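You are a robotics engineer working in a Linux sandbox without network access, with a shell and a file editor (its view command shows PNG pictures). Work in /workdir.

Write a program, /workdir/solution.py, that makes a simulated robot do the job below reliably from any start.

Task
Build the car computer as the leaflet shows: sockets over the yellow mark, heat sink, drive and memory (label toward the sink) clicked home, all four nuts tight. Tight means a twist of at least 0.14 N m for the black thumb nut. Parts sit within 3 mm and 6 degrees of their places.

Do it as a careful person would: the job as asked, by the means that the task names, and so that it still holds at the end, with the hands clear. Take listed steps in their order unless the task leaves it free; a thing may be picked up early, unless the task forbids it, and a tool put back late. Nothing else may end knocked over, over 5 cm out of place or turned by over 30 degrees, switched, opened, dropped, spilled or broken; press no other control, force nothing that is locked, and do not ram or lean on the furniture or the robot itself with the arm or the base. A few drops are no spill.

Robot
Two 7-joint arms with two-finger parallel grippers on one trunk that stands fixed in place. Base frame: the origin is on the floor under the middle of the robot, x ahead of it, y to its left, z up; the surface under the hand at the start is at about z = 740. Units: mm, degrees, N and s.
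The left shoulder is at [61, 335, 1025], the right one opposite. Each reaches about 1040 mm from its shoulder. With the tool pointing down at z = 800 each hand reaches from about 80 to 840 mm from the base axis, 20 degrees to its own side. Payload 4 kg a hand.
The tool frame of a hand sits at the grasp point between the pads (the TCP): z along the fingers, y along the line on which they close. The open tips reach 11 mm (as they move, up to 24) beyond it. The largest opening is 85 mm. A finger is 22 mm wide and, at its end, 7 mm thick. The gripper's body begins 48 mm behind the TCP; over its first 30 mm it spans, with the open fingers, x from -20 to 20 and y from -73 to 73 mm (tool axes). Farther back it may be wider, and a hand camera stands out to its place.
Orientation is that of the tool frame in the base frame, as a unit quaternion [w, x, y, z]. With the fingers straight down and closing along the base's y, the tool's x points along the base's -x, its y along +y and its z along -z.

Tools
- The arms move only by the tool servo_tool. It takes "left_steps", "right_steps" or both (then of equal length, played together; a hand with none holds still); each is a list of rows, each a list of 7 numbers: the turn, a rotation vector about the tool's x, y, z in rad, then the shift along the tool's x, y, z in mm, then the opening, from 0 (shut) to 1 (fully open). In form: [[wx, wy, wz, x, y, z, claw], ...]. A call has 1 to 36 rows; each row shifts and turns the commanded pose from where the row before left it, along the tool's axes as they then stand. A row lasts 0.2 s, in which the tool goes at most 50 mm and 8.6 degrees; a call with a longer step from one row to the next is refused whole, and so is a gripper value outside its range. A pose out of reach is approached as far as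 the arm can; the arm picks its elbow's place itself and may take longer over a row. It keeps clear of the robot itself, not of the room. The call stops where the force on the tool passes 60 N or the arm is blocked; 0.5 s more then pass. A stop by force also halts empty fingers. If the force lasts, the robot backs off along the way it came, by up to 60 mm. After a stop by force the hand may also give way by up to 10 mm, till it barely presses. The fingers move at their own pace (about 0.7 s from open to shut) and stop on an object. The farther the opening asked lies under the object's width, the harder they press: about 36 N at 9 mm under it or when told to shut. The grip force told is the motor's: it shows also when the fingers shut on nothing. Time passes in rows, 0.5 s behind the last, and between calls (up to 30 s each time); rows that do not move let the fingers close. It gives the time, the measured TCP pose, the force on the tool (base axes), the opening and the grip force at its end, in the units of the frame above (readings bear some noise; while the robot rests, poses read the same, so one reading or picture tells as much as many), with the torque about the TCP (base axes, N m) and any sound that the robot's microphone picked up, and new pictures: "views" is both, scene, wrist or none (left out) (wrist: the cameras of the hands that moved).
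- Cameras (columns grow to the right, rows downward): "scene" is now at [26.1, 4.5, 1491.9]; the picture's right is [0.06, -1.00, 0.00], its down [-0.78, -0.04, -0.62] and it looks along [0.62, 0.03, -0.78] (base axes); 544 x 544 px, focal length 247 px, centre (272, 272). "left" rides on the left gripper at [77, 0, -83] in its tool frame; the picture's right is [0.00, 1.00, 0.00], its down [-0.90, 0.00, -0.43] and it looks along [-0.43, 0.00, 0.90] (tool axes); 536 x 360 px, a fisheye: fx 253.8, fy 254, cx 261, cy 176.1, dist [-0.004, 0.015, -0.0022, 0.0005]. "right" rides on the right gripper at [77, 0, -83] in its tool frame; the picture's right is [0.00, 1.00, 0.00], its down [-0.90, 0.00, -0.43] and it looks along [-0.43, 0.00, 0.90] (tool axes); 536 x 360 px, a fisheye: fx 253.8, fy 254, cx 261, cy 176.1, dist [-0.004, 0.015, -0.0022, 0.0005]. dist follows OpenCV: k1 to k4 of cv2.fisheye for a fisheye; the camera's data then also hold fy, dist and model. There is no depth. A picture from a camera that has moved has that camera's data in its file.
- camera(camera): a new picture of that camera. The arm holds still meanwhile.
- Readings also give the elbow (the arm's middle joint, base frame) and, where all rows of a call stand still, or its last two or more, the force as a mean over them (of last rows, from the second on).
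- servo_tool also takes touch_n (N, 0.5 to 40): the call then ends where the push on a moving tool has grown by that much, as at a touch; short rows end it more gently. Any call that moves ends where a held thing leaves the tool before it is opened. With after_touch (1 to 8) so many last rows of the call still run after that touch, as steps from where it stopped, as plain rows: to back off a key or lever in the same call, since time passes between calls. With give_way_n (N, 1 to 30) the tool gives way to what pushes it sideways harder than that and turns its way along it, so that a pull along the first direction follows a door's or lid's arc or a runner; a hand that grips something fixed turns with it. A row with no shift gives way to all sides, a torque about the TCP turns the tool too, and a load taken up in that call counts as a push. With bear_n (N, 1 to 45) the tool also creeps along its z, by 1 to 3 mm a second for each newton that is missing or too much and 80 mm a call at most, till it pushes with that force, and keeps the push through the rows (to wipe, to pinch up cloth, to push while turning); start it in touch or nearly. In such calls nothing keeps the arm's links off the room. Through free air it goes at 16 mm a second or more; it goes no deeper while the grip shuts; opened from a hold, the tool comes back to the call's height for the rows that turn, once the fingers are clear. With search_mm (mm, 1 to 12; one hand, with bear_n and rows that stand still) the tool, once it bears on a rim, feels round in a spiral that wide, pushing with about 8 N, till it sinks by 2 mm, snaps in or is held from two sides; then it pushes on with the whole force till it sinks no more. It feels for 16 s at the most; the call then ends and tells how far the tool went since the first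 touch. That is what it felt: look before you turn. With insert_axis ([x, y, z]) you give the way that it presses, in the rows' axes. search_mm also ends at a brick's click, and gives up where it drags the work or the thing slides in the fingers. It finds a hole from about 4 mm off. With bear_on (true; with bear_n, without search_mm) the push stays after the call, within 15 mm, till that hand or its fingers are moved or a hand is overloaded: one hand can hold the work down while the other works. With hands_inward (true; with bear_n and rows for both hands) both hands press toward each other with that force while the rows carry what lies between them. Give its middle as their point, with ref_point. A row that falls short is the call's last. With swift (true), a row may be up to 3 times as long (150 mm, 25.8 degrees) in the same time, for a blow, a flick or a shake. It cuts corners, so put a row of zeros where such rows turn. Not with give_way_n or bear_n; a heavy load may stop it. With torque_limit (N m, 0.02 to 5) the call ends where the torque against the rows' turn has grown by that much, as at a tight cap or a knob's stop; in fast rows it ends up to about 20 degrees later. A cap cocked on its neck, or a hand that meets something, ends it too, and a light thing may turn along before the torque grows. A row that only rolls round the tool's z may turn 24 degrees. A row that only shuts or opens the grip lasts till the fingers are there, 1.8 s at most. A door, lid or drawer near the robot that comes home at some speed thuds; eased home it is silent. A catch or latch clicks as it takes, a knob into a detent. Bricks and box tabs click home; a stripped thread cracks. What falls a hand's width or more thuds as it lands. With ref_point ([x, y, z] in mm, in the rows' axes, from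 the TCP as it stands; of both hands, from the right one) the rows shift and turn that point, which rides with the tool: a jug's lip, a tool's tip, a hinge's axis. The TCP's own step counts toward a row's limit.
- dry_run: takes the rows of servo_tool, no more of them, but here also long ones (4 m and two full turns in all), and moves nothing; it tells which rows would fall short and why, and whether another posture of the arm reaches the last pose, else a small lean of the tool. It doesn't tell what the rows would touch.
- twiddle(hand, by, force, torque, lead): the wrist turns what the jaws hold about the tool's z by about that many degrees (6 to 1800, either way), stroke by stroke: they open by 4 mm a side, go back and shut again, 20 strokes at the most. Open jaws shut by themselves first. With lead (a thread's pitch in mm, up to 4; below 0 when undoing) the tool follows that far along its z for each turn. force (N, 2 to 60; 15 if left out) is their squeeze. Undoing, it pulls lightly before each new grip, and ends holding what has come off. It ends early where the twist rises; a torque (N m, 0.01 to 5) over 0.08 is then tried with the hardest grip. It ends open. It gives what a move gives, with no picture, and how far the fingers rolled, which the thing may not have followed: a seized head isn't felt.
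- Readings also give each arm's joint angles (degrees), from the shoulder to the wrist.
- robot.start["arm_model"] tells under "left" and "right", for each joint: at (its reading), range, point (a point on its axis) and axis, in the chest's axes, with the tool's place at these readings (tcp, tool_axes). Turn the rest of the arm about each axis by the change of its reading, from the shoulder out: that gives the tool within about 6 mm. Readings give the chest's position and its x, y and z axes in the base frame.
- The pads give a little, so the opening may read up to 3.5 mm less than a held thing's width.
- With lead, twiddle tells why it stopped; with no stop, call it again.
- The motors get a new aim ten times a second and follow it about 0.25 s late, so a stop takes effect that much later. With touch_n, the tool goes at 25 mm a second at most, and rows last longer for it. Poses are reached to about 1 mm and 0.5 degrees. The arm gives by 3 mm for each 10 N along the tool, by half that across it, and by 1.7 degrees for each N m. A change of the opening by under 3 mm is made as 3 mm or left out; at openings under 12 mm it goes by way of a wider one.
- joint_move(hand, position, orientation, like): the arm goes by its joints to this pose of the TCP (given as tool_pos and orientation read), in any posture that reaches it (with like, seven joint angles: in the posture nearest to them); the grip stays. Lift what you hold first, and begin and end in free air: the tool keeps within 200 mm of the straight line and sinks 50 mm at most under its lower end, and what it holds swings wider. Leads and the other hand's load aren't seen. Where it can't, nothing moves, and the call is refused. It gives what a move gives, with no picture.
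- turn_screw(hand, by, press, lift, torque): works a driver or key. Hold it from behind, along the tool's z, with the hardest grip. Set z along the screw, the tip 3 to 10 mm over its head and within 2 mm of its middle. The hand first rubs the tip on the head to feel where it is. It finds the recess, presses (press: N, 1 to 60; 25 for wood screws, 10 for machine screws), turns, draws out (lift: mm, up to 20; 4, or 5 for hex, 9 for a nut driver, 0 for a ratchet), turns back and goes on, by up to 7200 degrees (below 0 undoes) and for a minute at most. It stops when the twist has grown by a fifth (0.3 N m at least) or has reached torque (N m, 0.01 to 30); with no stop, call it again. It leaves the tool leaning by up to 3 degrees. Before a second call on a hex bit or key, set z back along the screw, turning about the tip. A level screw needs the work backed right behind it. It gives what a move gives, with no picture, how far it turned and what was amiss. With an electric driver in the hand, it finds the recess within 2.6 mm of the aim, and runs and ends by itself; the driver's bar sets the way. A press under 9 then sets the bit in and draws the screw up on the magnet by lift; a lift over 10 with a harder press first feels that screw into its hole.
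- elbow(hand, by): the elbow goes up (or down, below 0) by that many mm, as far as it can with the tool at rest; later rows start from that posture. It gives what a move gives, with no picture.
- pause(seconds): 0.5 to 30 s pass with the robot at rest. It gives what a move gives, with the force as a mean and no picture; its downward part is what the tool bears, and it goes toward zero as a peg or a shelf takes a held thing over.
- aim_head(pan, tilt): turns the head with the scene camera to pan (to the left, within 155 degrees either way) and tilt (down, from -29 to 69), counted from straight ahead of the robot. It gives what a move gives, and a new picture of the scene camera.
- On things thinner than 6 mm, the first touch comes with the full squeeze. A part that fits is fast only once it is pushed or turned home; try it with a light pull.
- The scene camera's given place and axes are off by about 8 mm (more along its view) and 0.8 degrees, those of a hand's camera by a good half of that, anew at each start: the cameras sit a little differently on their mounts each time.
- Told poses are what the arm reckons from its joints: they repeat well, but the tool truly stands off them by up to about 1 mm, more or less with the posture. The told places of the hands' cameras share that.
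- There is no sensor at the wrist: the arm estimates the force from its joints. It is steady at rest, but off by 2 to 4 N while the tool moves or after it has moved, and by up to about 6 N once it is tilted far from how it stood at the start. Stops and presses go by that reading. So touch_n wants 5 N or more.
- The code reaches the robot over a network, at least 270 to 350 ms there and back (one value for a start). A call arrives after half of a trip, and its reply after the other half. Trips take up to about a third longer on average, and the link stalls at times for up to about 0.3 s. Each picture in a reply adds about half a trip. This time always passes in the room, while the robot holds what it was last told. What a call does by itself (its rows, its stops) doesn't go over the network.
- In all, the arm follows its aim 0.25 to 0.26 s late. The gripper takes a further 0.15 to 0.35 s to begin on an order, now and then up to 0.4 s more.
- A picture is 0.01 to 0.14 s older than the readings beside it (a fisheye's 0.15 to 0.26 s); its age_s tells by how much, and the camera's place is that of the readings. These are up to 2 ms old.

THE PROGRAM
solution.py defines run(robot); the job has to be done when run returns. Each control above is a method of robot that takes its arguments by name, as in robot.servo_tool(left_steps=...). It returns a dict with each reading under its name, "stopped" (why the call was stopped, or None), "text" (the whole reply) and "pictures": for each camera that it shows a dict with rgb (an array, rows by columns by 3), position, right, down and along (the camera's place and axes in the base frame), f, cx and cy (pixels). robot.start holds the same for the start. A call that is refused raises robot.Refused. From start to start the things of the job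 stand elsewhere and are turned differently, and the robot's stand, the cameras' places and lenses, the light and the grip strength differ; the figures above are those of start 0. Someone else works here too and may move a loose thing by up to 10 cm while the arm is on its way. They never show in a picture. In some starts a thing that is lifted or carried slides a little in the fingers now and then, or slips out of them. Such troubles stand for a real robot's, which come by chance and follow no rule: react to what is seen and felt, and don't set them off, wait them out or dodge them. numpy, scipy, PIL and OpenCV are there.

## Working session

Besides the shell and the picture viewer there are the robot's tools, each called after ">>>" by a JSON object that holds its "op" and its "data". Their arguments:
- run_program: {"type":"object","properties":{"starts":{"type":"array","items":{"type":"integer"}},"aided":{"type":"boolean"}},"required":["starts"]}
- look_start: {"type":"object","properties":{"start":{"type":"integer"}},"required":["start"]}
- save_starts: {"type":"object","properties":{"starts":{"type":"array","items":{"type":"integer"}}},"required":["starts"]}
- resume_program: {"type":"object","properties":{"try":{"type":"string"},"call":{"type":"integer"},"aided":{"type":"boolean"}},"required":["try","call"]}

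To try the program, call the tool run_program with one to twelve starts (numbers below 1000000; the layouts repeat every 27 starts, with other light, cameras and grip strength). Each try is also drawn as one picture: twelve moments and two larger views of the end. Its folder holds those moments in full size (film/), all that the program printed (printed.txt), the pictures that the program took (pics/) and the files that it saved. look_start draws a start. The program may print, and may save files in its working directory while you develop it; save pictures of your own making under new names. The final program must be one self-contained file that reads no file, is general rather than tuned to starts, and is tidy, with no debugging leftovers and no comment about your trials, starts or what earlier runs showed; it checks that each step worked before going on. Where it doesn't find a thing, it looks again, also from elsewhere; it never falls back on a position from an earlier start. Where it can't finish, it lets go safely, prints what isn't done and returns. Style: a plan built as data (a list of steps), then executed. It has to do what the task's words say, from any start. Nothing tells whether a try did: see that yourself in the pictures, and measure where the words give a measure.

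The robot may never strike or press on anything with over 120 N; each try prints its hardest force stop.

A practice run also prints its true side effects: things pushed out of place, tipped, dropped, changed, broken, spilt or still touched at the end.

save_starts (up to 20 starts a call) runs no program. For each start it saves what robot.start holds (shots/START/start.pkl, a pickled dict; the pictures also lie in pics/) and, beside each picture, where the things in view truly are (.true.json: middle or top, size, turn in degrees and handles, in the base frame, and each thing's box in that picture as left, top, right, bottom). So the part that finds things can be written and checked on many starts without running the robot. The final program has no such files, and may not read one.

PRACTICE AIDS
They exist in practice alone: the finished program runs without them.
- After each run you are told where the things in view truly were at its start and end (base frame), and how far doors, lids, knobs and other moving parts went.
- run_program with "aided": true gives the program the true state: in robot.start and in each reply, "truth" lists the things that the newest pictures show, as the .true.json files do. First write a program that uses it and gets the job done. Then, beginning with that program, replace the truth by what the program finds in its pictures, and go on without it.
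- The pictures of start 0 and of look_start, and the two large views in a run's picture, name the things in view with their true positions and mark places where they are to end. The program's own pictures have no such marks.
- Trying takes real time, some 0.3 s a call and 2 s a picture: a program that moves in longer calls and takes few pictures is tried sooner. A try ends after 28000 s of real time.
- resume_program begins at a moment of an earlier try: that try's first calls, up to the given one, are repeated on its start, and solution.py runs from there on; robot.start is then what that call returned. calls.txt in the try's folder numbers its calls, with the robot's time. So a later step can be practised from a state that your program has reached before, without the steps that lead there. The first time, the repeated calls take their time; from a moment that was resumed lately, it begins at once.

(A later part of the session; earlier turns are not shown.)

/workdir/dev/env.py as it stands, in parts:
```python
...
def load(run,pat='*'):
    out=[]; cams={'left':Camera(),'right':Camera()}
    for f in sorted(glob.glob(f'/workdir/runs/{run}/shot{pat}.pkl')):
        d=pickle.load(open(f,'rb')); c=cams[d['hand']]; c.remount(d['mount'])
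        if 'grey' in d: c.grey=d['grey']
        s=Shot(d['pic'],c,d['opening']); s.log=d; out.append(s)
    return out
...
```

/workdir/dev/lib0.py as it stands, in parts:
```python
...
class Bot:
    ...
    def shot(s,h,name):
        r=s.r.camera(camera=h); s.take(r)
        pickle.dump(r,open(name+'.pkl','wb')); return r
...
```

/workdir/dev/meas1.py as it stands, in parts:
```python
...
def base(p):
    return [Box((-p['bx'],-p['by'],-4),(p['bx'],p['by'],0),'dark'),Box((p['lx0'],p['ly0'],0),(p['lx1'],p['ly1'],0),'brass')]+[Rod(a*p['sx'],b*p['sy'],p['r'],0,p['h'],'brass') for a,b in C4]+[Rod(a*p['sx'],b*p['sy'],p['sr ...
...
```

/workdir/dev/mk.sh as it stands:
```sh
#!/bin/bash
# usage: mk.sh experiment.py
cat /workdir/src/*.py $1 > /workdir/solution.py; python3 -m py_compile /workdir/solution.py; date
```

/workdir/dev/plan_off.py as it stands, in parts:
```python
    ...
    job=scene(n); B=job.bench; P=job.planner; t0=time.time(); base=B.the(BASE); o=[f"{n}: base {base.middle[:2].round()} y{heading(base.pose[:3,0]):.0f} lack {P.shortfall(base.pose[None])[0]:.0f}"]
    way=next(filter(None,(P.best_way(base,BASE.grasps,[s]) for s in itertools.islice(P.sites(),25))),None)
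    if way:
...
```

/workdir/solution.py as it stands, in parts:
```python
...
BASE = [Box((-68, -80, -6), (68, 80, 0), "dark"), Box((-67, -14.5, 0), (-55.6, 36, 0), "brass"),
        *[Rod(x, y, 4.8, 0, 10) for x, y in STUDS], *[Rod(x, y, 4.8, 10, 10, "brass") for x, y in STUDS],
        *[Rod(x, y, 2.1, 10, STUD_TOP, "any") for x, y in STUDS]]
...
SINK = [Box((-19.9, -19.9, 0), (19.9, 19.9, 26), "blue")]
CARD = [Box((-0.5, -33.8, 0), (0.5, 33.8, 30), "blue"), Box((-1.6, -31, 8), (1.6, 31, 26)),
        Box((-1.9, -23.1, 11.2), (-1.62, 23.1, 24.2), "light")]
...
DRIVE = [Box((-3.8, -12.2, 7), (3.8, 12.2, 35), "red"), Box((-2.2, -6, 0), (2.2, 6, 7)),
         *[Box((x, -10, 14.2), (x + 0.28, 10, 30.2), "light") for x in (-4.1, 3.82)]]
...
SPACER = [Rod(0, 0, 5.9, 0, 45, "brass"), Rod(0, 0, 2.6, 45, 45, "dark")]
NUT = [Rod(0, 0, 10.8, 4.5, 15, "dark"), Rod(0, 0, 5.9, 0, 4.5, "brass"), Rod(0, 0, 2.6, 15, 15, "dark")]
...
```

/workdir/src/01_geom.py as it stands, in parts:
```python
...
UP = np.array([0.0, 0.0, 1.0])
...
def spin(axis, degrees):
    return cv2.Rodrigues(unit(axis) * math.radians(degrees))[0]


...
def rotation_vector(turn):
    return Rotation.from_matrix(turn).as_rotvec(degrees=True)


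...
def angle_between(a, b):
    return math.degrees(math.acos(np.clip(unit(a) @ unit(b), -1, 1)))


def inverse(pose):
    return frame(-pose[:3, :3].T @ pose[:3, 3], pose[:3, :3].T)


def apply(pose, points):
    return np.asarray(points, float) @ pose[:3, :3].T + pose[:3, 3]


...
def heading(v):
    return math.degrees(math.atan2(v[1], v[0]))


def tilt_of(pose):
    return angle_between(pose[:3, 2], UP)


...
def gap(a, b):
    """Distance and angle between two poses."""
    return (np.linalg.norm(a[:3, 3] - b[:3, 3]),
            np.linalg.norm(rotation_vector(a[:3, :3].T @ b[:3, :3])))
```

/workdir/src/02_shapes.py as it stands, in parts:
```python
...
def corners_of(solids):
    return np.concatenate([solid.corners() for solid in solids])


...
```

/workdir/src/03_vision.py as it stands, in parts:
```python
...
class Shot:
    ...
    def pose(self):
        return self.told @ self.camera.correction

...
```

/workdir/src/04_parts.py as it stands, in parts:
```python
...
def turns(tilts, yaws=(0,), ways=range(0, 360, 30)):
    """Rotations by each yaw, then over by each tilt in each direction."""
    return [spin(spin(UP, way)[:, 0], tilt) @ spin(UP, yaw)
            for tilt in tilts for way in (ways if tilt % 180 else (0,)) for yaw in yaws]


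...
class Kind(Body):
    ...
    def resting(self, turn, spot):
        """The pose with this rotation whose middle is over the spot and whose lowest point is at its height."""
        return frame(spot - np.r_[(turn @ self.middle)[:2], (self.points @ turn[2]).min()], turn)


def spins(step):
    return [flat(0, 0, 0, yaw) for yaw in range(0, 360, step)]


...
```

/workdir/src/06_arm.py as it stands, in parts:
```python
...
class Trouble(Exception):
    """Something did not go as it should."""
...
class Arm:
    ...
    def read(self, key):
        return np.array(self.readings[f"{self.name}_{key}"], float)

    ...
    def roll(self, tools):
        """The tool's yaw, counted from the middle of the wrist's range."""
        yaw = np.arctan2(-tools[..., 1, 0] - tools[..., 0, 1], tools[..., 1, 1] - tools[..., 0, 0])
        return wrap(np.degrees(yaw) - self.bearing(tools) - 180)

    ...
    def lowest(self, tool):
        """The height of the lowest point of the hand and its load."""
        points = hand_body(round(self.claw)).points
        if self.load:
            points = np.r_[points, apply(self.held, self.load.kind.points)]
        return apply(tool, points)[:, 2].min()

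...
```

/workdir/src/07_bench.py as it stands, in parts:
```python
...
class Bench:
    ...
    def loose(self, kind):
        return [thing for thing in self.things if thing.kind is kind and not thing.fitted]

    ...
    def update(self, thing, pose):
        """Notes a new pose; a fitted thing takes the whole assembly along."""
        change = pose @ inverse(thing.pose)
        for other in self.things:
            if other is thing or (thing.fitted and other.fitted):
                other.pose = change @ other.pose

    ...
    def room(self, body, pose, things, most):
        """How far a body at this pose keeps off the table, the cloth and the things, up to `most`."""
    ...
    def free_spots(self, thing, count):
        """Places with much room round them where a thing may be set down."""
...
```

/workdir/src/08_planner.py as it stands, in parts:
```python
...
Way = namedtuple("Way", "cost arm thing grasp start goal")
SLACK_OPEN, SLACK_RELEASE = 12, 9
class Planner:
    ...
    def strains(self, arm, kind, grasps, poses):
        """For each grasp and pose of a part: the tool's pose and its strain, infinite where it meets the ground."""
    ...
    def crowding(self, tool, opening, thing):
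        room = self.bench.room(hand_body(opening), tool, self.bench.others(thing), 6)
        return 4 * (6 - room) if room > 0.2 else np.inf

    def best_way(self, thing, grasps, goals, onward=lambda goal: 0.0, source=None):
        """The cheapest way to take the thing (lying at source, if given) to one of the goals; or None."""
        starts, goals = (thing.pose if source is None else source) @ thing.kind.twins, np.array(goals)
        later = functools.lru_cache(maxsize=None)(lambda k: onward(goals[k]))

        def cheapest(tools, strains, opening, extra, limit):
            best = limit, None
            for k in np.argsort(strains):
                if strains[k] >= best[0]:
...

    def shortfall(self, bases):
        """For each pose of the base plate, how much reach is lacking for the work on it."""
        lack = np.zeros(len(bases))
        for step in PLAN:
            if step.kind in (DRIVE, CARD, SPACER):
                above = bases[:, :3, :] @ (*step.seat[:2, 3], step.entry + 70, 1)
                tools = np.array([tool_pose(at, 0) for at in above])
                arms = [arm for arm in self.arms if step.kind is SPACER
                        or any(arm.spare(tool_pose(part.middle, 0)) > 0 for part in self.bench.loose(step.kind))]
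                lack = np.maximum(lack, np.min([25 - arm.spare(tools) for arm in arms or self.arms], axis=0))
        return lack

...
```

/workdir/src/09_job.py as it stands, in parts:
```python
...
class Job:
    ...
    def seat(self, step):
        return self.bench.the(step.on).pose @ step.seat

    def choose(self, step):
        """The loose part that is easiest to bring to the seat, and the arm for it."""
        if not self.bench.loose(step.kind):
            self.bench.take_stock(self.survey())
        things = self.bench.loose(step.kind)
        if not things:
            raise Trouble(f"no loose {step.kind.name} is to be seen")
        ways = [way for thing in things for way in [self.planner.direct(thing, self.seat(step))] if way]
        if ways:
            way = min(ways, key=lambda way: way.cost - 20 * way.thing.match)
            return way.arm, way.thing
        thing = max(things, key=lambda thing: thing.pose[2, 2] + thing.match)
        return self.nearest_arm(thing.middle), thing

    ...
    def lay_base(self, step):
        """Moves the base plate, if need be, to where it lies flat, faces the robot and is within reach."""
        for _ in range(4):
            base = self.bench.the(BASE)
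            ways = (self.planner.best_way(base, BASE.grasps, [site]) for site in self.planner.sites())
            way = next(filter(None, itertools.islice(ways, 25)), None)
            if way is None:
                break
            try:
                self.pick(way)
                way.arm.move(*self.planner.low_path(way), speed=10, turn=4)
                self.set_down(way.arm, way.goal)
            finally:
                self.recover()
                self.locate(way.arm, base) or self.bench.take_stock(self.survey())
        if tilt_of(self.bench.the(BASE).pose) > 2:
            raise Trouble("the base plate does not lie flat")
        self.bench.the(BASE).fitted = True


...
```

```bash
cd /workdir; cat > dev/hooks.py <<'E'


# ======== development hooks (not part of the program) ========
import pickle, time, traceback, json
np.set_printoptions(suppress=True, linewidth=200, precision=1)
_D = dict(n=0, shot=0, job=None, truth={}, events=[])
_NAMES={'work board':'grey work board','base plate':'computer base plate','main board':'main board','top plate':'top plate with fan','heat sink':'blue heat sink','memory card':'blue memory card','flash drive':'red flash drive','spacer':'brass spacer','thumb nut':'black thumb nut'}
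def _t():
    return _D['job'].arms[0].readings.get('t', 0) if _D['job'] else 0
def _log(*a):
    print(f"[{_D['n']}|{_t():.0f}]", *a, flush=True)
def _p(pose):
    return f"({pose[0,3]:.1f},{pose[1,3]:.1f},{pose[2,3]:.1f} y{heading(pose[:3,0]):.1f} t{tilt_of(pose):.1f})"
def _vs(th):
    T = _D['truth'].get(_NAMES[th.kind.name])
    if not T: return ''
    cs = corners_of(th.kind.solids); c = apply(th.pose, (cs.min(0)+cs.max(0))/2)
    t = min(T, key=lambda t: np.linalg.norm(t['centre'][:2]-c[:2])); d = c-t['centre']
    return f" vs[{d[0]:.0f},{d[1]:.0f},{d[2]:.0f} y{t['yaw']} T{t['tilt']}]"
def _th(th):
    return f"{th.kind.name}{_p(th.pose)} m{th.match:.2f}{_vs(th)}"
def _wrap(owner, name, after=None, before=None):
    old = getattr(owner, name) if not isinstance(owner, dict) else owner[name]
    def new(*a, **k):
        c = time.process_time()
        if before: before(*a, **k)
        r = old(*a, **k)
        if after: after(r, time.process_time()-c, *a, **k)
        return r
    if isinstance(owner, dict): owner[name] = new
    else: setattr(owner, name, new)
def _init(r, c, job, robot):
    _D['job'] = job; _truth(robot.start)
def _truth(reply):
    if reply.get('truth'):
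        by = {}
        for t in reply['truth']:
            if 'centre' in t: by.setdefault(t['name'], []).append(t)
        _D['truth'].update(by)
_wrap(Job, '__init__', _init)
def _call(r, c, arm, control, **k):
    _D['n'] += 1; _truth(r)
    if control == 'camera':
        pic = dict(r['pictures'][arm.name]); _D['pic'] = pic
        return
    opts = {a: b for a, b in k.items() if a not in ('views', 'hand', 'insert_axis') and not a.endswith('_steps')}
    heard = [l for l in r['text'].splitlines() if l.startswith(('heard', 'fingers rolled', 'sank', 'search'))]
    rows = len(k.get(arm.name+'_steps', ()))
    st = (r['stopped'] or '').replace('the force on the tool changed by as much as was asked', 'TOUCH')[:110]
    lean = angle_between(-UP, arm.pose[:3, 2])
    if opts or st or heard or arm.lowest(arm.pose) < ROOF-1 or _D.get('all'):
        _log(f"  {arm.name[0]} {control[:5]} {rows}", *(f"{a}={b}" for a, b in opts.items()), arm.pose[:3, 3], f"r{arm.roll(arm.pose):.0f} l{lean:.0f} F", arm.read('ft_force'), f"w{arm.opening:.1f}", st, *heard)
    if 'search_mm' in k or (st and 'TOUCH' not in st and control != 'twiddle'): _log('     TEXT', r['text'][:420].replace('\n', ' | '))
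_wrap(Arm, 'call', _call)
def _look(shot, c, arm):
    pic = _D['pic']; shot.number = _D['shot']; _D['shot'] += 1
    pic['rgb'] = cv2.imencode('.png', np.asarray(pic['rgb'], np.uint8))[1]
    B = _D['job'].bench
    pickle.dump(dict(pic=pic, hand=arm.name, mount=arm.camera.mount, grey=arm.camera.grey, opening=arm.opening, call=_D['n'], t=_t(), truth=_D['truth'],
                     things=[(t.kind.name, t.pose, t.fitted, t.match) for t in B.things], cloth=B.cloth, load=arm.load and arm.load.kind.name, held=arm.held), open(f"shot{shot.number:03d}.pkl", 'wb'))
_wrap(Arm, 'look', _look)
def _nums(shots): return ','.join(str(getattr(s, 'number', '?')) for s in shots)
_last = {}
_wrap(globals(), 'fit', lambda r, c, *a, **k: _last.update(fit=r))
def _measure(r, c, job, thing, shots, *a, **k):
    old = _last['old']; pose, share = _last['fit']
    _log(f" measure #{_nums(shots)} {thing.kind.name} {r} share {share:.2f} moved", pose[:3, 3]-old[:3, 3], f"{gap(old, pose)[1]:.1f}deg ->", _p(pose), _vs(thing))
_wrap(Job, 'measure', _measure, lambda job, thing, *a, **k: _last.update(old=thing.pose.copy()))
def _hold(r, c, job, way, shot):
    d = inverse(_last['held']) @ way.arm.held; e = way.grasp.pose @ way.arm.held
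    _log(f" hold #{shot.number} share {_last['fit'][1]:.2f} change", d[:3, 3], rotation_vector(d[:3, :3]), 'total', e[:3, 3], rotation_vector(e[:3, :3]))
_wrap(Job, 'check_hold', _hold, lambda job, way, shot: _last.update(held=way.arm.held.copy()))
def _stock(r, c, bench, shots, *a, **k):
    _log(f"stock #{shots[0].number}-{shots[-1].number} cpu {c:.0f} cloth {len(bench.cloth)}")
    for t in bench.things: print('      ', _th(t))
_wrap(Bench, 'take_stock', _stock)
_wrap(Bench, 'refresh', lambda r, c, b, shots, *a: _log(f" refresh #{_nums(shots)} cpu {c:.1f}", *map(_th, r), '| loose', {k.name[:2]: len(b.loose(k)) for k in (SINK, SPACER, NUT)}))
_wrap(Bench, 'find_again', lambda r, c, b, shots: _log(f" find_again #{_nums(shots)}", r, _th(b.the(BASE))))
_wrap(globals(), 'calibrate', lambda r, c, things, shots: _log(f"calibrate #{_nums(shots)} share {r[1]:.2f} cpu {c:.0f}", np.array2string(shots[0].camera.mount, precision=2), _p(r[0][0])))
def _way(way):
    ln = [angle_between(-UP, (p@way.grasp.pose)[:3, 2]) for p in (way.start, way.goal)]
    return f"{way.arm.name} {way.thing.kind.name} cost {way.cost:.0f} {_p(way.start)} -> {_p(way.goal)} lean {ln[0]:.0f},{ln[1]:.0f} grasp {way.grasp.pose[:3,3]}"
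_wrap(Planner, 'route', lambda r, c, *a: _log(f" route final={r[1]} cpu {c:.1f}"))
_wrap(Job, 'pick', None, lambda job, way: _log(' PICK', _way(way)))
_wrap(Job, 'bring', lambda r, c, job, way, step: _log(' home', r[:3, 3]))
_wrap(Job, 'recover', None, lambda job: _log(' recover'))
_wrap(globals(), 'carry_out', lambda r, c, job, step: _log(f"=== {step.name} {'done' if r else 'FAILED'} cpu {c:.0f}"), lambda job, step: _log('=== begin', step.name))
_run = run
def run(robot):
    try:
        _run(robot)
    except Exception:
        print(traceback.format_exc())
    import resource
    _log('END cpu', round(time.process_time()), 'MB', resource.getrusage(0).ru_maxrss//1024)
E
cat > dev/short.py <<'E'
PLAN = PLAN[:-3]
E
dev/mk.sh "dev/hooks.py dev/short.py"; python3 -c "
import sys; sys.path.insert(0,'/workdir'); import solution; print(len(solution.PLAN))"
```

```text
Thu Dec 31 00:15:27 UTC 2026
12
```

```bash
cd /workdir; python3 - <<'E'
p='/workdir/src/08_planner.py'; s=open(p).read()
a=s.index("    def best_way("); b=s.index("    def shortfall(")
new='''    def best_way(self, thing, grasps, goals, onward=0.0):
        """The cheapest way to take the thing to one of the goals, each with its onward cost; or None."""
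        starts, goals = thing.pose @ thing.kind.twins, np.array(goals)

        def cheapest(tools, strains, opening, limit):
            best = limit, None
            for k in np.argsort(strains):
                if strains[k] >= best[0]:
                    break
                cost = strains[k] + self.crowding(tools[k], opening, thing)
                best = (cost, k) if cost < best[0] else best
            return best

        options, best = [], Way(np.inf, *[None] * 5)
        for arm in self.arms:
            (picks, taking), (places, setting) = (self.strains(arm, thing.kind, grasps, poses)
                                                  for poses in (starts, goals))
            setting += onward
            options += [(grasp.cost + taking[g].min() + setting[g].min(), arm, grasp,
                         (picks[g], taking[g]), (places[g], setting[g])) for g, grasp in enumerate(grasps)]
        for least, arm, grasp, pick, place in sorted(options, key=lambda option: option[0]):
            if least >= best.cost - 1:
                break
            limit = best.cost - grasp.cost
            taking, s = cheapest(*pick, grasp.width + SLACK_OPEN, limit - place[1].min())
            if s is not None:
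                setting, g = cheapest(*place, grasp.width + SLACK_RELEASE, limit - taking)
                if g is not None:
                    best = Way(grasp.cost + taking + setting, arm, thing, grasp, starts[s], goals[g])
        return best if best.arm else None

    def outlook(self, kind, grasps, starts, twins, goals, onward=0.0):
        """For each start, what it would cost to take a part from there to one of the goals, given room."""
        starts, costs = (starts[:, None] @ twins).reshape(-1, 4, 4), np.array([[grasp.cost] for grasp in grasps])
        totals = [costs + self.strains(arm, kind, grasps, starts)[1]
                  + (self.strains(arm, kind, grasps, goals)[1] + onward).min(1, keepdims=True) for arm in self.arms]
        return np.min(totals, axis=(0, 1)).reshape(-1, len(twins)).min(1)

    def direct(self, thing, seat):
        return self.best_way(thing, thing.kind.grasps, seat @ thing.kind.twins)

    def route(self, thing, seat):
        """The next move of the thing, and whether it ends at the seat: else it ends upright or on its side."""
        kind, way = thing.kind, self.direct(thing, seat)
        if way:
            return way, True
        spots = self.bench.free_spots(thing, 5) if kind not in (CARD, DRIVE) else []
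        if spots:
            upright, lying = (np.array([kind.resting(turn, spot) for spot in spots for turn in rotations])
                              for rotations in (turns([0], range(0, 360, 30)), turns([90], range(0, 360, 90))))
            onward = self.outlook(kind, kind.grasps, upright, kind.twins, seat @ kind.twins) / 2
            way = self.best_way(thing, [*kind.grasps, *kind.tipping], upright, onward)
            if not way and kind in (SPACER, NUT):
                onward = self.outlook(kind, kind.tipping, lying, spins(180), upright, onward)
                way = self.best_way(thing, kind.tipping, lying, onward)
        if way:
            return way, False
        raise Trouble(f"no grasp leads from the {kind.name} to its place")

'''
new=new.replace("""            upright, lying = (np.array([kind.resting(turn, spot) for spot in spots for turn in rotations])
                              for rotations in (turns([0], range(0, 360, 30)), turns([90], range(0, 360, 90))))
""","""            upright, lying = (np.array([kind.resting(spin(UP, yaw) @ turn, spot) for spot in spots
                                        for yaw in range(0, 360, 30) for turn in rotations])
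                              for rotations in (turns([0]), turns([90], (0, 180), ways=[0])))
""")
open(p,'w').write(s[:a]+new+s[b:])
E
time timeout 550 python3 dev/plan_off.py 1 4 5 8 15 17 20 21 23 25 3
```

```text
1: base [678. -69.] y118 lack 53 -> [647.   8. 758.] l9 h20 lack 6 ma:L25(12,12) he:L3 dr:L10 me:L32 sp:L7 sp:R8 sp:R0 sp:R0 to:R16(8,8) nu:R10>L13 nu:R15 nu:R7 nu:R120(30,60)>L74(30,60)>R6 6s
4: base [648. -83.] y-1 lack 51 -> [453.  40. 746.] r1 h60 lack 0 ma:L14 he:L2 dr:L5 me:L20 sp:R0 sp:R1 sp:R0 sp:R0 to:R1 nu:L6 nu:R6 nu:L7 nu:R52(16,30)>R6 8s
5: base [588.  22.] y0 lack 0 ma:L4 he:L6(14,0) dr:L5 me:L21 sp:L2 sp:R1 sp:L0 sp:R0 to:R1 nu:L6 nu:R6 nu:R9 nu:L121(30,60)>R45>R44>L84(45,45)>L6 6s
8: base [588.  22.] y0 lack 0 ma:L4 he:L3 dr:L5 me:L21 sp:L2 sp:R1 sp:L0 sp:R0 to:R1 nu:L6 nu:R6 nu:R6 nu:R74(60,30)>R6 5s
15: base [588.  22.] y0 lack 0 ma:L4 he:L12(6,30)>L1 dr:L5 me:L21 sp:L2 sp:R1 sp:L0 sp:R0 to:R1 nu:L6 nu:R6 nu:R6 nu:R8 6s
17: base [688.  22.] y0 lack 48 -> [638.  12. 758.] l4 h20 lack 0 ma:L15(6,6) he:L2 dr:L7 me:L29 sp:L3 sp:R8 sp:L1 sp:R69>R63(30,60)>R0 to:R17(8,8) nu:L10 nu:R15 nu:R7 nu:R12 5s
20: base [459.  31.] y7 lack 0 -> [528.  32. 758.] r3 h20 lack 0 ma:L4 he:L12 dr:L5 me:L21 sp:R1 sp:L1 sp:L0 sp:R1 to:R2 nu:R6 nu:R6 nu:R7 nu:R98(60,30)>R6 7s
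21: base [594.  13.] y1 lack 0 ma:L4 he:R23 dr:L5 me:L21 sp:L2 sp:R2 sp:R0 sp:R79>L65(30,60)>R0 to:R1 nu:L6 nu:R6 nu:R6 nu:L7 8s
23: base [688. -78.] y0 lack 83 -> [488.   2. 746.] r1 h60 lack 0 ma:L24(6,6) he:L2 dr:L5 me:L20 sp:R1 sp:R1 sp:R0 sp:R0 to:R14(8,8) nu:R6 nu:R6 nu:L6 nu:R120(30,60)>R44>R42>R42>R42> 6s
25: base [607. -83.] y-109 lack 0 -> [598. -68. 758.] r3 h20 lack 1 ma:L7 he:R1 dr:L10 me:L30 sp:R1 sp:R2 sp:R0 sp:R0 to:R1 nu:R6 nu:R6 nu:R6 nu:R120(30,60)>R88(45,45)>R6 6s
3: base [588.  22.] y0 lack 0 ma:L4 he:L8(20,0) dr:L5 me:L21 sp:L2 sp:R1 sp:L0 sp:R71(30,60)>R0 to:R1 nu:R21 nu:R6 nu:R9 nu:R10 5s
real	1m8.503s
user	1m11.723s
sys	0m0.302s
```

```bash
cd /workdir; python3 - <<'E'
p='/workdir/src/08_planner.py'; s=open(p).read()
s=s.replace('''    def best_way(self, thing, grasps, goals, onward=0.0):
        """The cheapest way to take the thing to one of the goals, each with its onward cost; or None."""
        starts, goals = thing.pose @ thing.kind.twins, np.array(goals)
''','''    def best_way(self, thing, source, grasps, goals, onward=0.0):
        """The cheapest way to take the thing from source to one of the goals, each with its onward cost; or None."""
        starts, goals = source @ thing.kind.twins, np.array(goals)
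''')
a=s.index("    def direct("); b=s.index("    def shortfall(")
new='''    def direct(self, thing, source, seat):
        return self.best_way(thing, source, thing.kind.grasps, seat @ thing.kind.twins)

    def detour(self, thing, source, grasps, goals, onward, carry_on):
        """The cheapest way to a goal from which carry_on finds a further way; or None."""
        for _ in range(16):
            way = self.best_way(thing, source, grasps, goals, onward)
            if not way or carry_on(way.goal):
                return way
            onward = np.where(np.abs(goals - way.goal).max((1, 2)) < 0.6, np.inf, onward)
        return None

    def route(self, thing, seat):
        """The next move of the thing, and whether it ends at the seat: else it ends upright or on its side."""
        kind, way = thing.kind, self.direct(thing, thing.pose, seat)
        if way:
            return way, True
        spots = self.bench.free_spots(thing, 5) if kind not in (CARD, DRIVE) else []
        if spots:
            upright, lying = (np.array([kind.resting(spin(UP, yaw) @ turn, spot) for spot in spots
                                        for yaw in range(0, 360, 30) for turn in rotations])
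                              for rotations in (turns([0]), turns([90], (0, 180), ways=[0])))
            last = self.outlook(kind, kind.grasps, upright, kind.twins, seat @ kind.twins) / 2

            def set_upright(source):
                return self.detour(thing, source, [*kind.grasps, *kind.tipping], upright, last,
                                   lambda goal: self.direct(thing, goal, seat))

            way = set_upright(thing.pose)
            if not way and kind in (SPACER, NUT):
                onward = self.outlook(kind, kind.tipping, lying, spins(180), upright, last)
                way = self.detour(thing, thing.pose, kind.tipping, lying, onward, set_upright)
        if way:
            return way, False
        raise Trouble(f"no grasp leads from the {kind.name} to its place")

'''
open(p,'w').write(s[:a]+new+s[b:])
p='/workdir/src/09_job.py'; s=open(p).read()
s=s.replace("self.planner.direct(thing, self.seat(step))","self.planner.direct(thing, thing.pose, self.seat(step))").replace("self.planner.best_way(base, BASE.grasps","self.planner.best_way(base, base.pose, BASE.grasps")
open(p,'w').write(s)
p='/workdir/dev/plan_off.py'; s=open(p).read()
s=s.replace("P.best_way(base,BASE","P.best_way(base,base.pose,BASE")
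open(p,'w').write(s)
E
time timeout 550 python3 dev/plan_off.py 1 5 10 23 25
```

```text
1: base [678. -69.] y118 lack 53 -> [647.   8. 758.] l9 h20 lack 6 ma:L25(12,12) he:L3 dr:L10 me:L32 sp:L7 sp:R8 sp:R0 sp:R0 to:R16(8,8) nu:R10>L13 nu:R15 nu:R7 nu:R120(30,60)>L74(30,60)>R6 8s
5: base [588.  22.] y0 lack 0 ma:L4 he:L6(14,0) dr:L5 me:L21 sp:L2 sp:R1 sp:L0 sp:R0 to:R1 nu:L6 nu:R6 nu:R9 nu:R123(60,30)>L74(30,60)>L7 10s
10: base [676.  26.] y83 lack 44 -> [638.  12. 758.] l3 h20 lack 0 ma:L15(6,6) he:L2 dr:L6 me:L29 sp:L3 sp:R7 sp:L0 sp:R0 to:R17(8,8) nu:L11 nu:R15 nu:R26 nu:R120(60,30)>L74(30,60)>R6 7s
23: base [688. -78.] y0 lack 83 -> [488.   2. 746.] r1 h60 lack 0 ma:L24(6,6) he:L2 dr:L5 me:L20 sp:R1 sp:R1 sp:R0 sp:R0 to:R14(8,8) nu:R6 nu:R6 nu:L6 nu:L120(30,60)>R75(30,60)>R6 9s
25: base [607. -83.] y-109 lack 0 -> [598. -68. 758.] r3 h20 lack 1 ma:L7 he:R1 dr:L10 me:L30 sp:R1 sp:R2 sp:R0 sp:R0 to:R1 nu:R6 nu:R6 nu:R6 nu:R120(30,60)>R88(45,45)>R6 7s
real	0m41.948s
user	0m44.761s
sys	0m0.243s
```

```bash
cd /workdir; dev/mk.sh "dev/hooks.py dev/short.py"
```

```text
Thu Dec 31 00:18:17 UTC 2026
```

>>> {"op": "run_program", "data": {"starts": [7,3,1], "aided": true}}

```text
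start 7: the program ran to its end; ended at 269 s after 191 calls; force stops 0; side effects: none; picture: runs/012_start7/film.png
truly, at the start (base frame, mm): computer base plate middle [588.0, 22.0, 789.0], turned -90.0 degrees; main board middle [672.0, 222.0, 771.0], turned -90.0 degrees; top plate with fan middle [673.0, -178.0, 771.0], turned -90.0 degrees; brass spacer middle [424.0, -41.0, 762.0], turned 156.0 degrees; brass spacer middle [565.0, -294.0, 762.0], turned -180.0 degrees; brass spacer middle [442.0, -159.0, 762.0], turned -49.0 degrees; brass spacer middle [414.0, -69.0, 762.0], turned -66.0 degrees; blue heat sink middle [426.0, 186.0, 753.0], turned 130.0 degrees; blue memory card middle [568.0, 267.0, 768.0], turned -90.0 degrees; red flash drive middle [508.0, 267.0, 771.0], turned -90.0 degrees; black thumb nut middle [451.0, -108.0, 747.0], turned -170.0 degrees; black thumb nut middle [440.0, -6.0, 747.0], turned -93.0 degrees; black thumb nut middle [454.0, -240.0, 747.0], turned 107.0 degrees; black thumb nut middle [543.0, -246.0, 759.0], turned -113.0 degrees; grey work board middle [608.0, 22.0, 753.0], turned -90.0 degrees; green work shorts middle [582.0, 481.0, 773.0], its own corners (two of the hem, then the upper outer ends) [[572.0, 435.0, 741.0], [701.0, 444.0, 741.0], [700.0, 548.0, 745.0], [552.0, 574.0, 742.0]], the middle of its top edge [658.0, 501.0, 741.0], 18% lying open
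truly, at the end (base frame, mm): computer base plate middle [588.0, 22.0, 789.0], turned -90.0 degrees; main board middle [672.0, 222.0, 771.0], turned -90.0 degrees; top plate with fan middle [673.0, -178.0, 771.0], turned -90.0 degrees; brass spacer middle [424.0, -41.0, 762.0], turned 156.0 degrees; brass spacer middle [565.0, -294.0, 762.0], turned -180.0 degrees; brass spacer middle [442.0, -159.0, 762.0], turned -49.0 degrees; brass spacer middle [414.0, -69.0, 762.0], turned -66.0 degrees; blue heat sink middle [426.0, 186.0, 753.0], turned 130.0 degrees; blue memory card middle [568.0, 267.0, 768.0], turned -90.0 degrees; red flash drive middle [508.0, 267.0, 771.0], turned -90.0 degrees; black thumb nut middle [451.0, -108.0, 747.0], turned -170.0 degrees; black thumb nut middle [440.0, -6.0, 747.0], turned -93.0 degrees; black thumb nut middle [454.0, -240.0, 747.0], turned 107.0 degrees; black thumb nut middle [543.0, -246.0, 759.0], turned -113.0 degrees; green work shorts middle [582.0, 481.0, 773.0], its own corners (two of the hem, then the upper outer ends) [[572.0, 435.0, 741.0], [701.0, 444.0, 741.0], [700.0, 548.0, 745.0], [552.0, 574.0, 742.0]], the middle of its top edge [658.0, 501.0, 741.0], 18% lying open
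[0|0] === begin finding the parts
finding the parts: the work board is not to be seen
[38|53]  recover
finding the parts: the work board is not to be seen
[76|105]  recover
finding the parts: the work board is not to be seen
[114|158]  recover
finding the parts: the work board is not to be seen
[152|210]  recover
finding the parts: the work board is not to be seen
[190|261]  recover
[190|261] === finding the parts FAILED cpu 27
Not done: finding the parts, base plate, main board, heat sink, drive, memory, spacer 1, spacer 2, spacer 3, spacer 4, top plate, nut 1
[191|269] END cpu 27 MB 331

start 3: the simulator could not run this start; take another

start 1: the program ran to its end; ended at 1151 s after 652 calls; force stops 0; side effects: none; picture: runs/012_start1/film.png
truly, at the start (base frame, mm): computer base plate middle [678.0, -69.0, 789.0], turned 28.0 degrees; main board middle [791.0, 138.0, 771.0], turned -90.0 degrees; top plate with fan middle [790.0, -262.0, 771.0], turned -90.0 degrees; brass spacer middle [530.0, -161.0, 762.0], turned -26.0 degrees; brass spacer middle [660.0, -394.0, 762.0], turned -157.0 degrees; brass spacer middle [517.0, -268.0, 762.0], turned 159.0 degrees; brass spacer middle [700.0, -392.0, 762.0], turned 10.0 degrees; blue heat sink middle [627.0, 126.0, 765.0], turned 154.0 degrees; blue memory card middle [686.0, 183.0, 768.0], turned -90.0 degrees; red flash drive middle [626.0, 183.0, 771.0], turned -90.0 degrees; black thumb nut middle [544.0, -261.0, 747.0], turned -89.0 degrees; black thumb nut middle [544.0, -216.0, 747.0], turned 103.0 degrees; black thumb nut middle [617.0, -430.0, 747.0], turned -104.0 degrees; black thumb nut middle [586.0, -352.0, 759.0], turned 138.0 degrees
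truly, at the end (base frame, mm): computer base plate middle [647.0, 6.0, 789.0], turned -92.0 degrees; main board middle [647.0, 6.0, 777.0], turned -92.0 degrees; top plate with fan middle [648.0, 6.0, 824.0], turned -93.0 degrees; brass spacer middle [694.0, 59.0, 792.0], turned -57.0 degrees; brass spacer middle [690.0, -49.0, 792.0], turned -77.0 degrees; brass spacer middle [602.0, -46.0, 792.0], turned -176.0 degrees; brass spacer middle [605.0, 62.0, 792.0], turned 50.0 degrees; blue memory card middle [687.0, 5.0, 787.0], turned -92.0 degrees; red flash drive middle [646.0, -27.0, 789.0], turned -92.0 degrees; black thumb nut middle [544.0, -261.0, 747.0], turned -89.0 degrees; black thumb nut middle [544.0, -216.0, 747.0], turned 103.0 degrees; black thumb nut middle [772.0, -121.0, 763.0], turned -75.0 degrees; black thumb nut middle [736.0, 124.0, 759.0], turned 176.0 degrees; green work shorts middle [682.0, 381.0, 773.0], its own corners (two of the hem, then the upper outer ends) [[672.0, 335.0, 741.0], [801.0, 344.0, 741.0], [800.0, 448.0, 745.0], [652.0, 474.0, 742.0]], the middle of its top edge [758.0, 401.0, 741.0], 18% lying open
eard: thud
[594|1050]   l twidd 0 by=900 lead=0.7 torque=0.25 [730.4 128.  892.9] r-5 l0 F [ 0.2 -0.1 -1.5] w0.0 the jaws are shut, and hold nothing fingers rolled: 0.0
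[599|1057]   l twidd 0 by=900 lead=0.7 torque=0.25 [731.2 128.8 892.5] r-5 l0 F [-0.3 -1.4 -0.4] w0.0 the jaws are shut, and hold nothing fingers rolled: 0.0
[604|1064]   l twidd 0 by=900 lead=0.7 torque=0.25 [730.4 127.6 892.1] r-6 l0 F [-0.5  1.3  0. ] w0.0 the jaws are shut, and hold nothing fingers rolled: 0.0
[609|1070]   l twidd 0 by=900 lead=0.7 torque=0.25 [730.3 127.7 891.9] r-5 l0 F [-0.1  1.1  0.2] w0.0 the jaws are shut, and hold nothing fingers rolled: 0.0
[611|1074]   l twidd 0 by=900 lead=0.7 torque=0.25 [730.9 128.3 892.3] r-6 l0 F [-0.6  0.9  0.8] w0.0 the jaws are shut, and hold nothing fingers rolled: 0.0
[613|1077]   l twidd 0 by=900 lead=0.7 torque=0.25 [730.8 128.2 892.3] r-5 l0 F [-0.1  0.   0.5] w0.0 the jaws are shut, and hold nothing fingers rolled: 0.0
[615|1080]   l twidd 0 by=900 lead=0.7 torque=0.25 [730.8 128.2 892.3] r-5 l0 F [-0.2 -0.1  0.4] w0.0 the jaws are shut, and hold nothing fingers rolled: 0.0
[617|1084]   l twidd 0 by=900 lead=0.7 torque=0.25 [730.8 128.2 892.3] r-5 l0 F [-0.2 -0.1  0.4] w0.0 the jaws are shut, and hold nothing fingers rolled: 0.0
nut 1: the nut does not get tight
[617|1084]  recover
[623|1091]  refresh #132,133 cpu 2.1 thumb nut(735.6,123.2,751.8 y-0.0 t0.1) m1.05 vs[-0,-1,0 y176.0 T0] | loose {'he': 0, 'sp': 0, 'th': 4}
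[632|1111]  refresh #132,133,134,135,136 cpu 4.0 | loose {'he': 0, 'sp': 0, 'th': 4}
[639|1127]  refresh #137,138 cpu 0.9 thumb nut(544.6,-216.6,739.0 y1.3 t0.2) m1.45 vs[1,-1,-1 y103.0 T0] thumb nut(544.5,-261.5,754.8 y-6.0 t179.8) m1.08 vs[1,-0,0 y-89.0 T180] | loose {'he': 0, 'sp': 0, 'th': 3}
nut 1: no grasp leads from the thumb nut to its place
[639|1127]  recover
[645|1137]  refresh #139,140 cpu 0.6 thumb nut(544.8,-216.5,739.3 y-8.2 t0.1) m1.42 vs[1,-0,-0 y103.0 T0] thumb nut(543.9,-262.0,755.7 y65.3 t172.6) m1.07 vs[1,-0,1 y-89.0 T180] | loose {'he': 0, 'sp': 0, 'th': 3}
nut 1: no grasp leads from the thumb nut to its place
[645|1137]  recover
[651|1147]  refresh #141,142 cpu 0.7 thumb nut(544.6,-216.8,738.7 y-23.9 t1.0) m1.42 vs[1,-1,-1 y103.0 T0] thumb nut(543.8,-262.2,755.9 y-40.7 t171.3) m1.09 vs[1,-0,1 y-89.0 T180] | loose {'he': 0, 'sp': 0, 'th': 3}
nut 1: no grasp leads from the thumb nut to its place
[651|1147]  recover
[651|1147] === nut 1 FAILED cpu 26
Not done: nut 1
[652|1151] END cpu 76 MB 340
```

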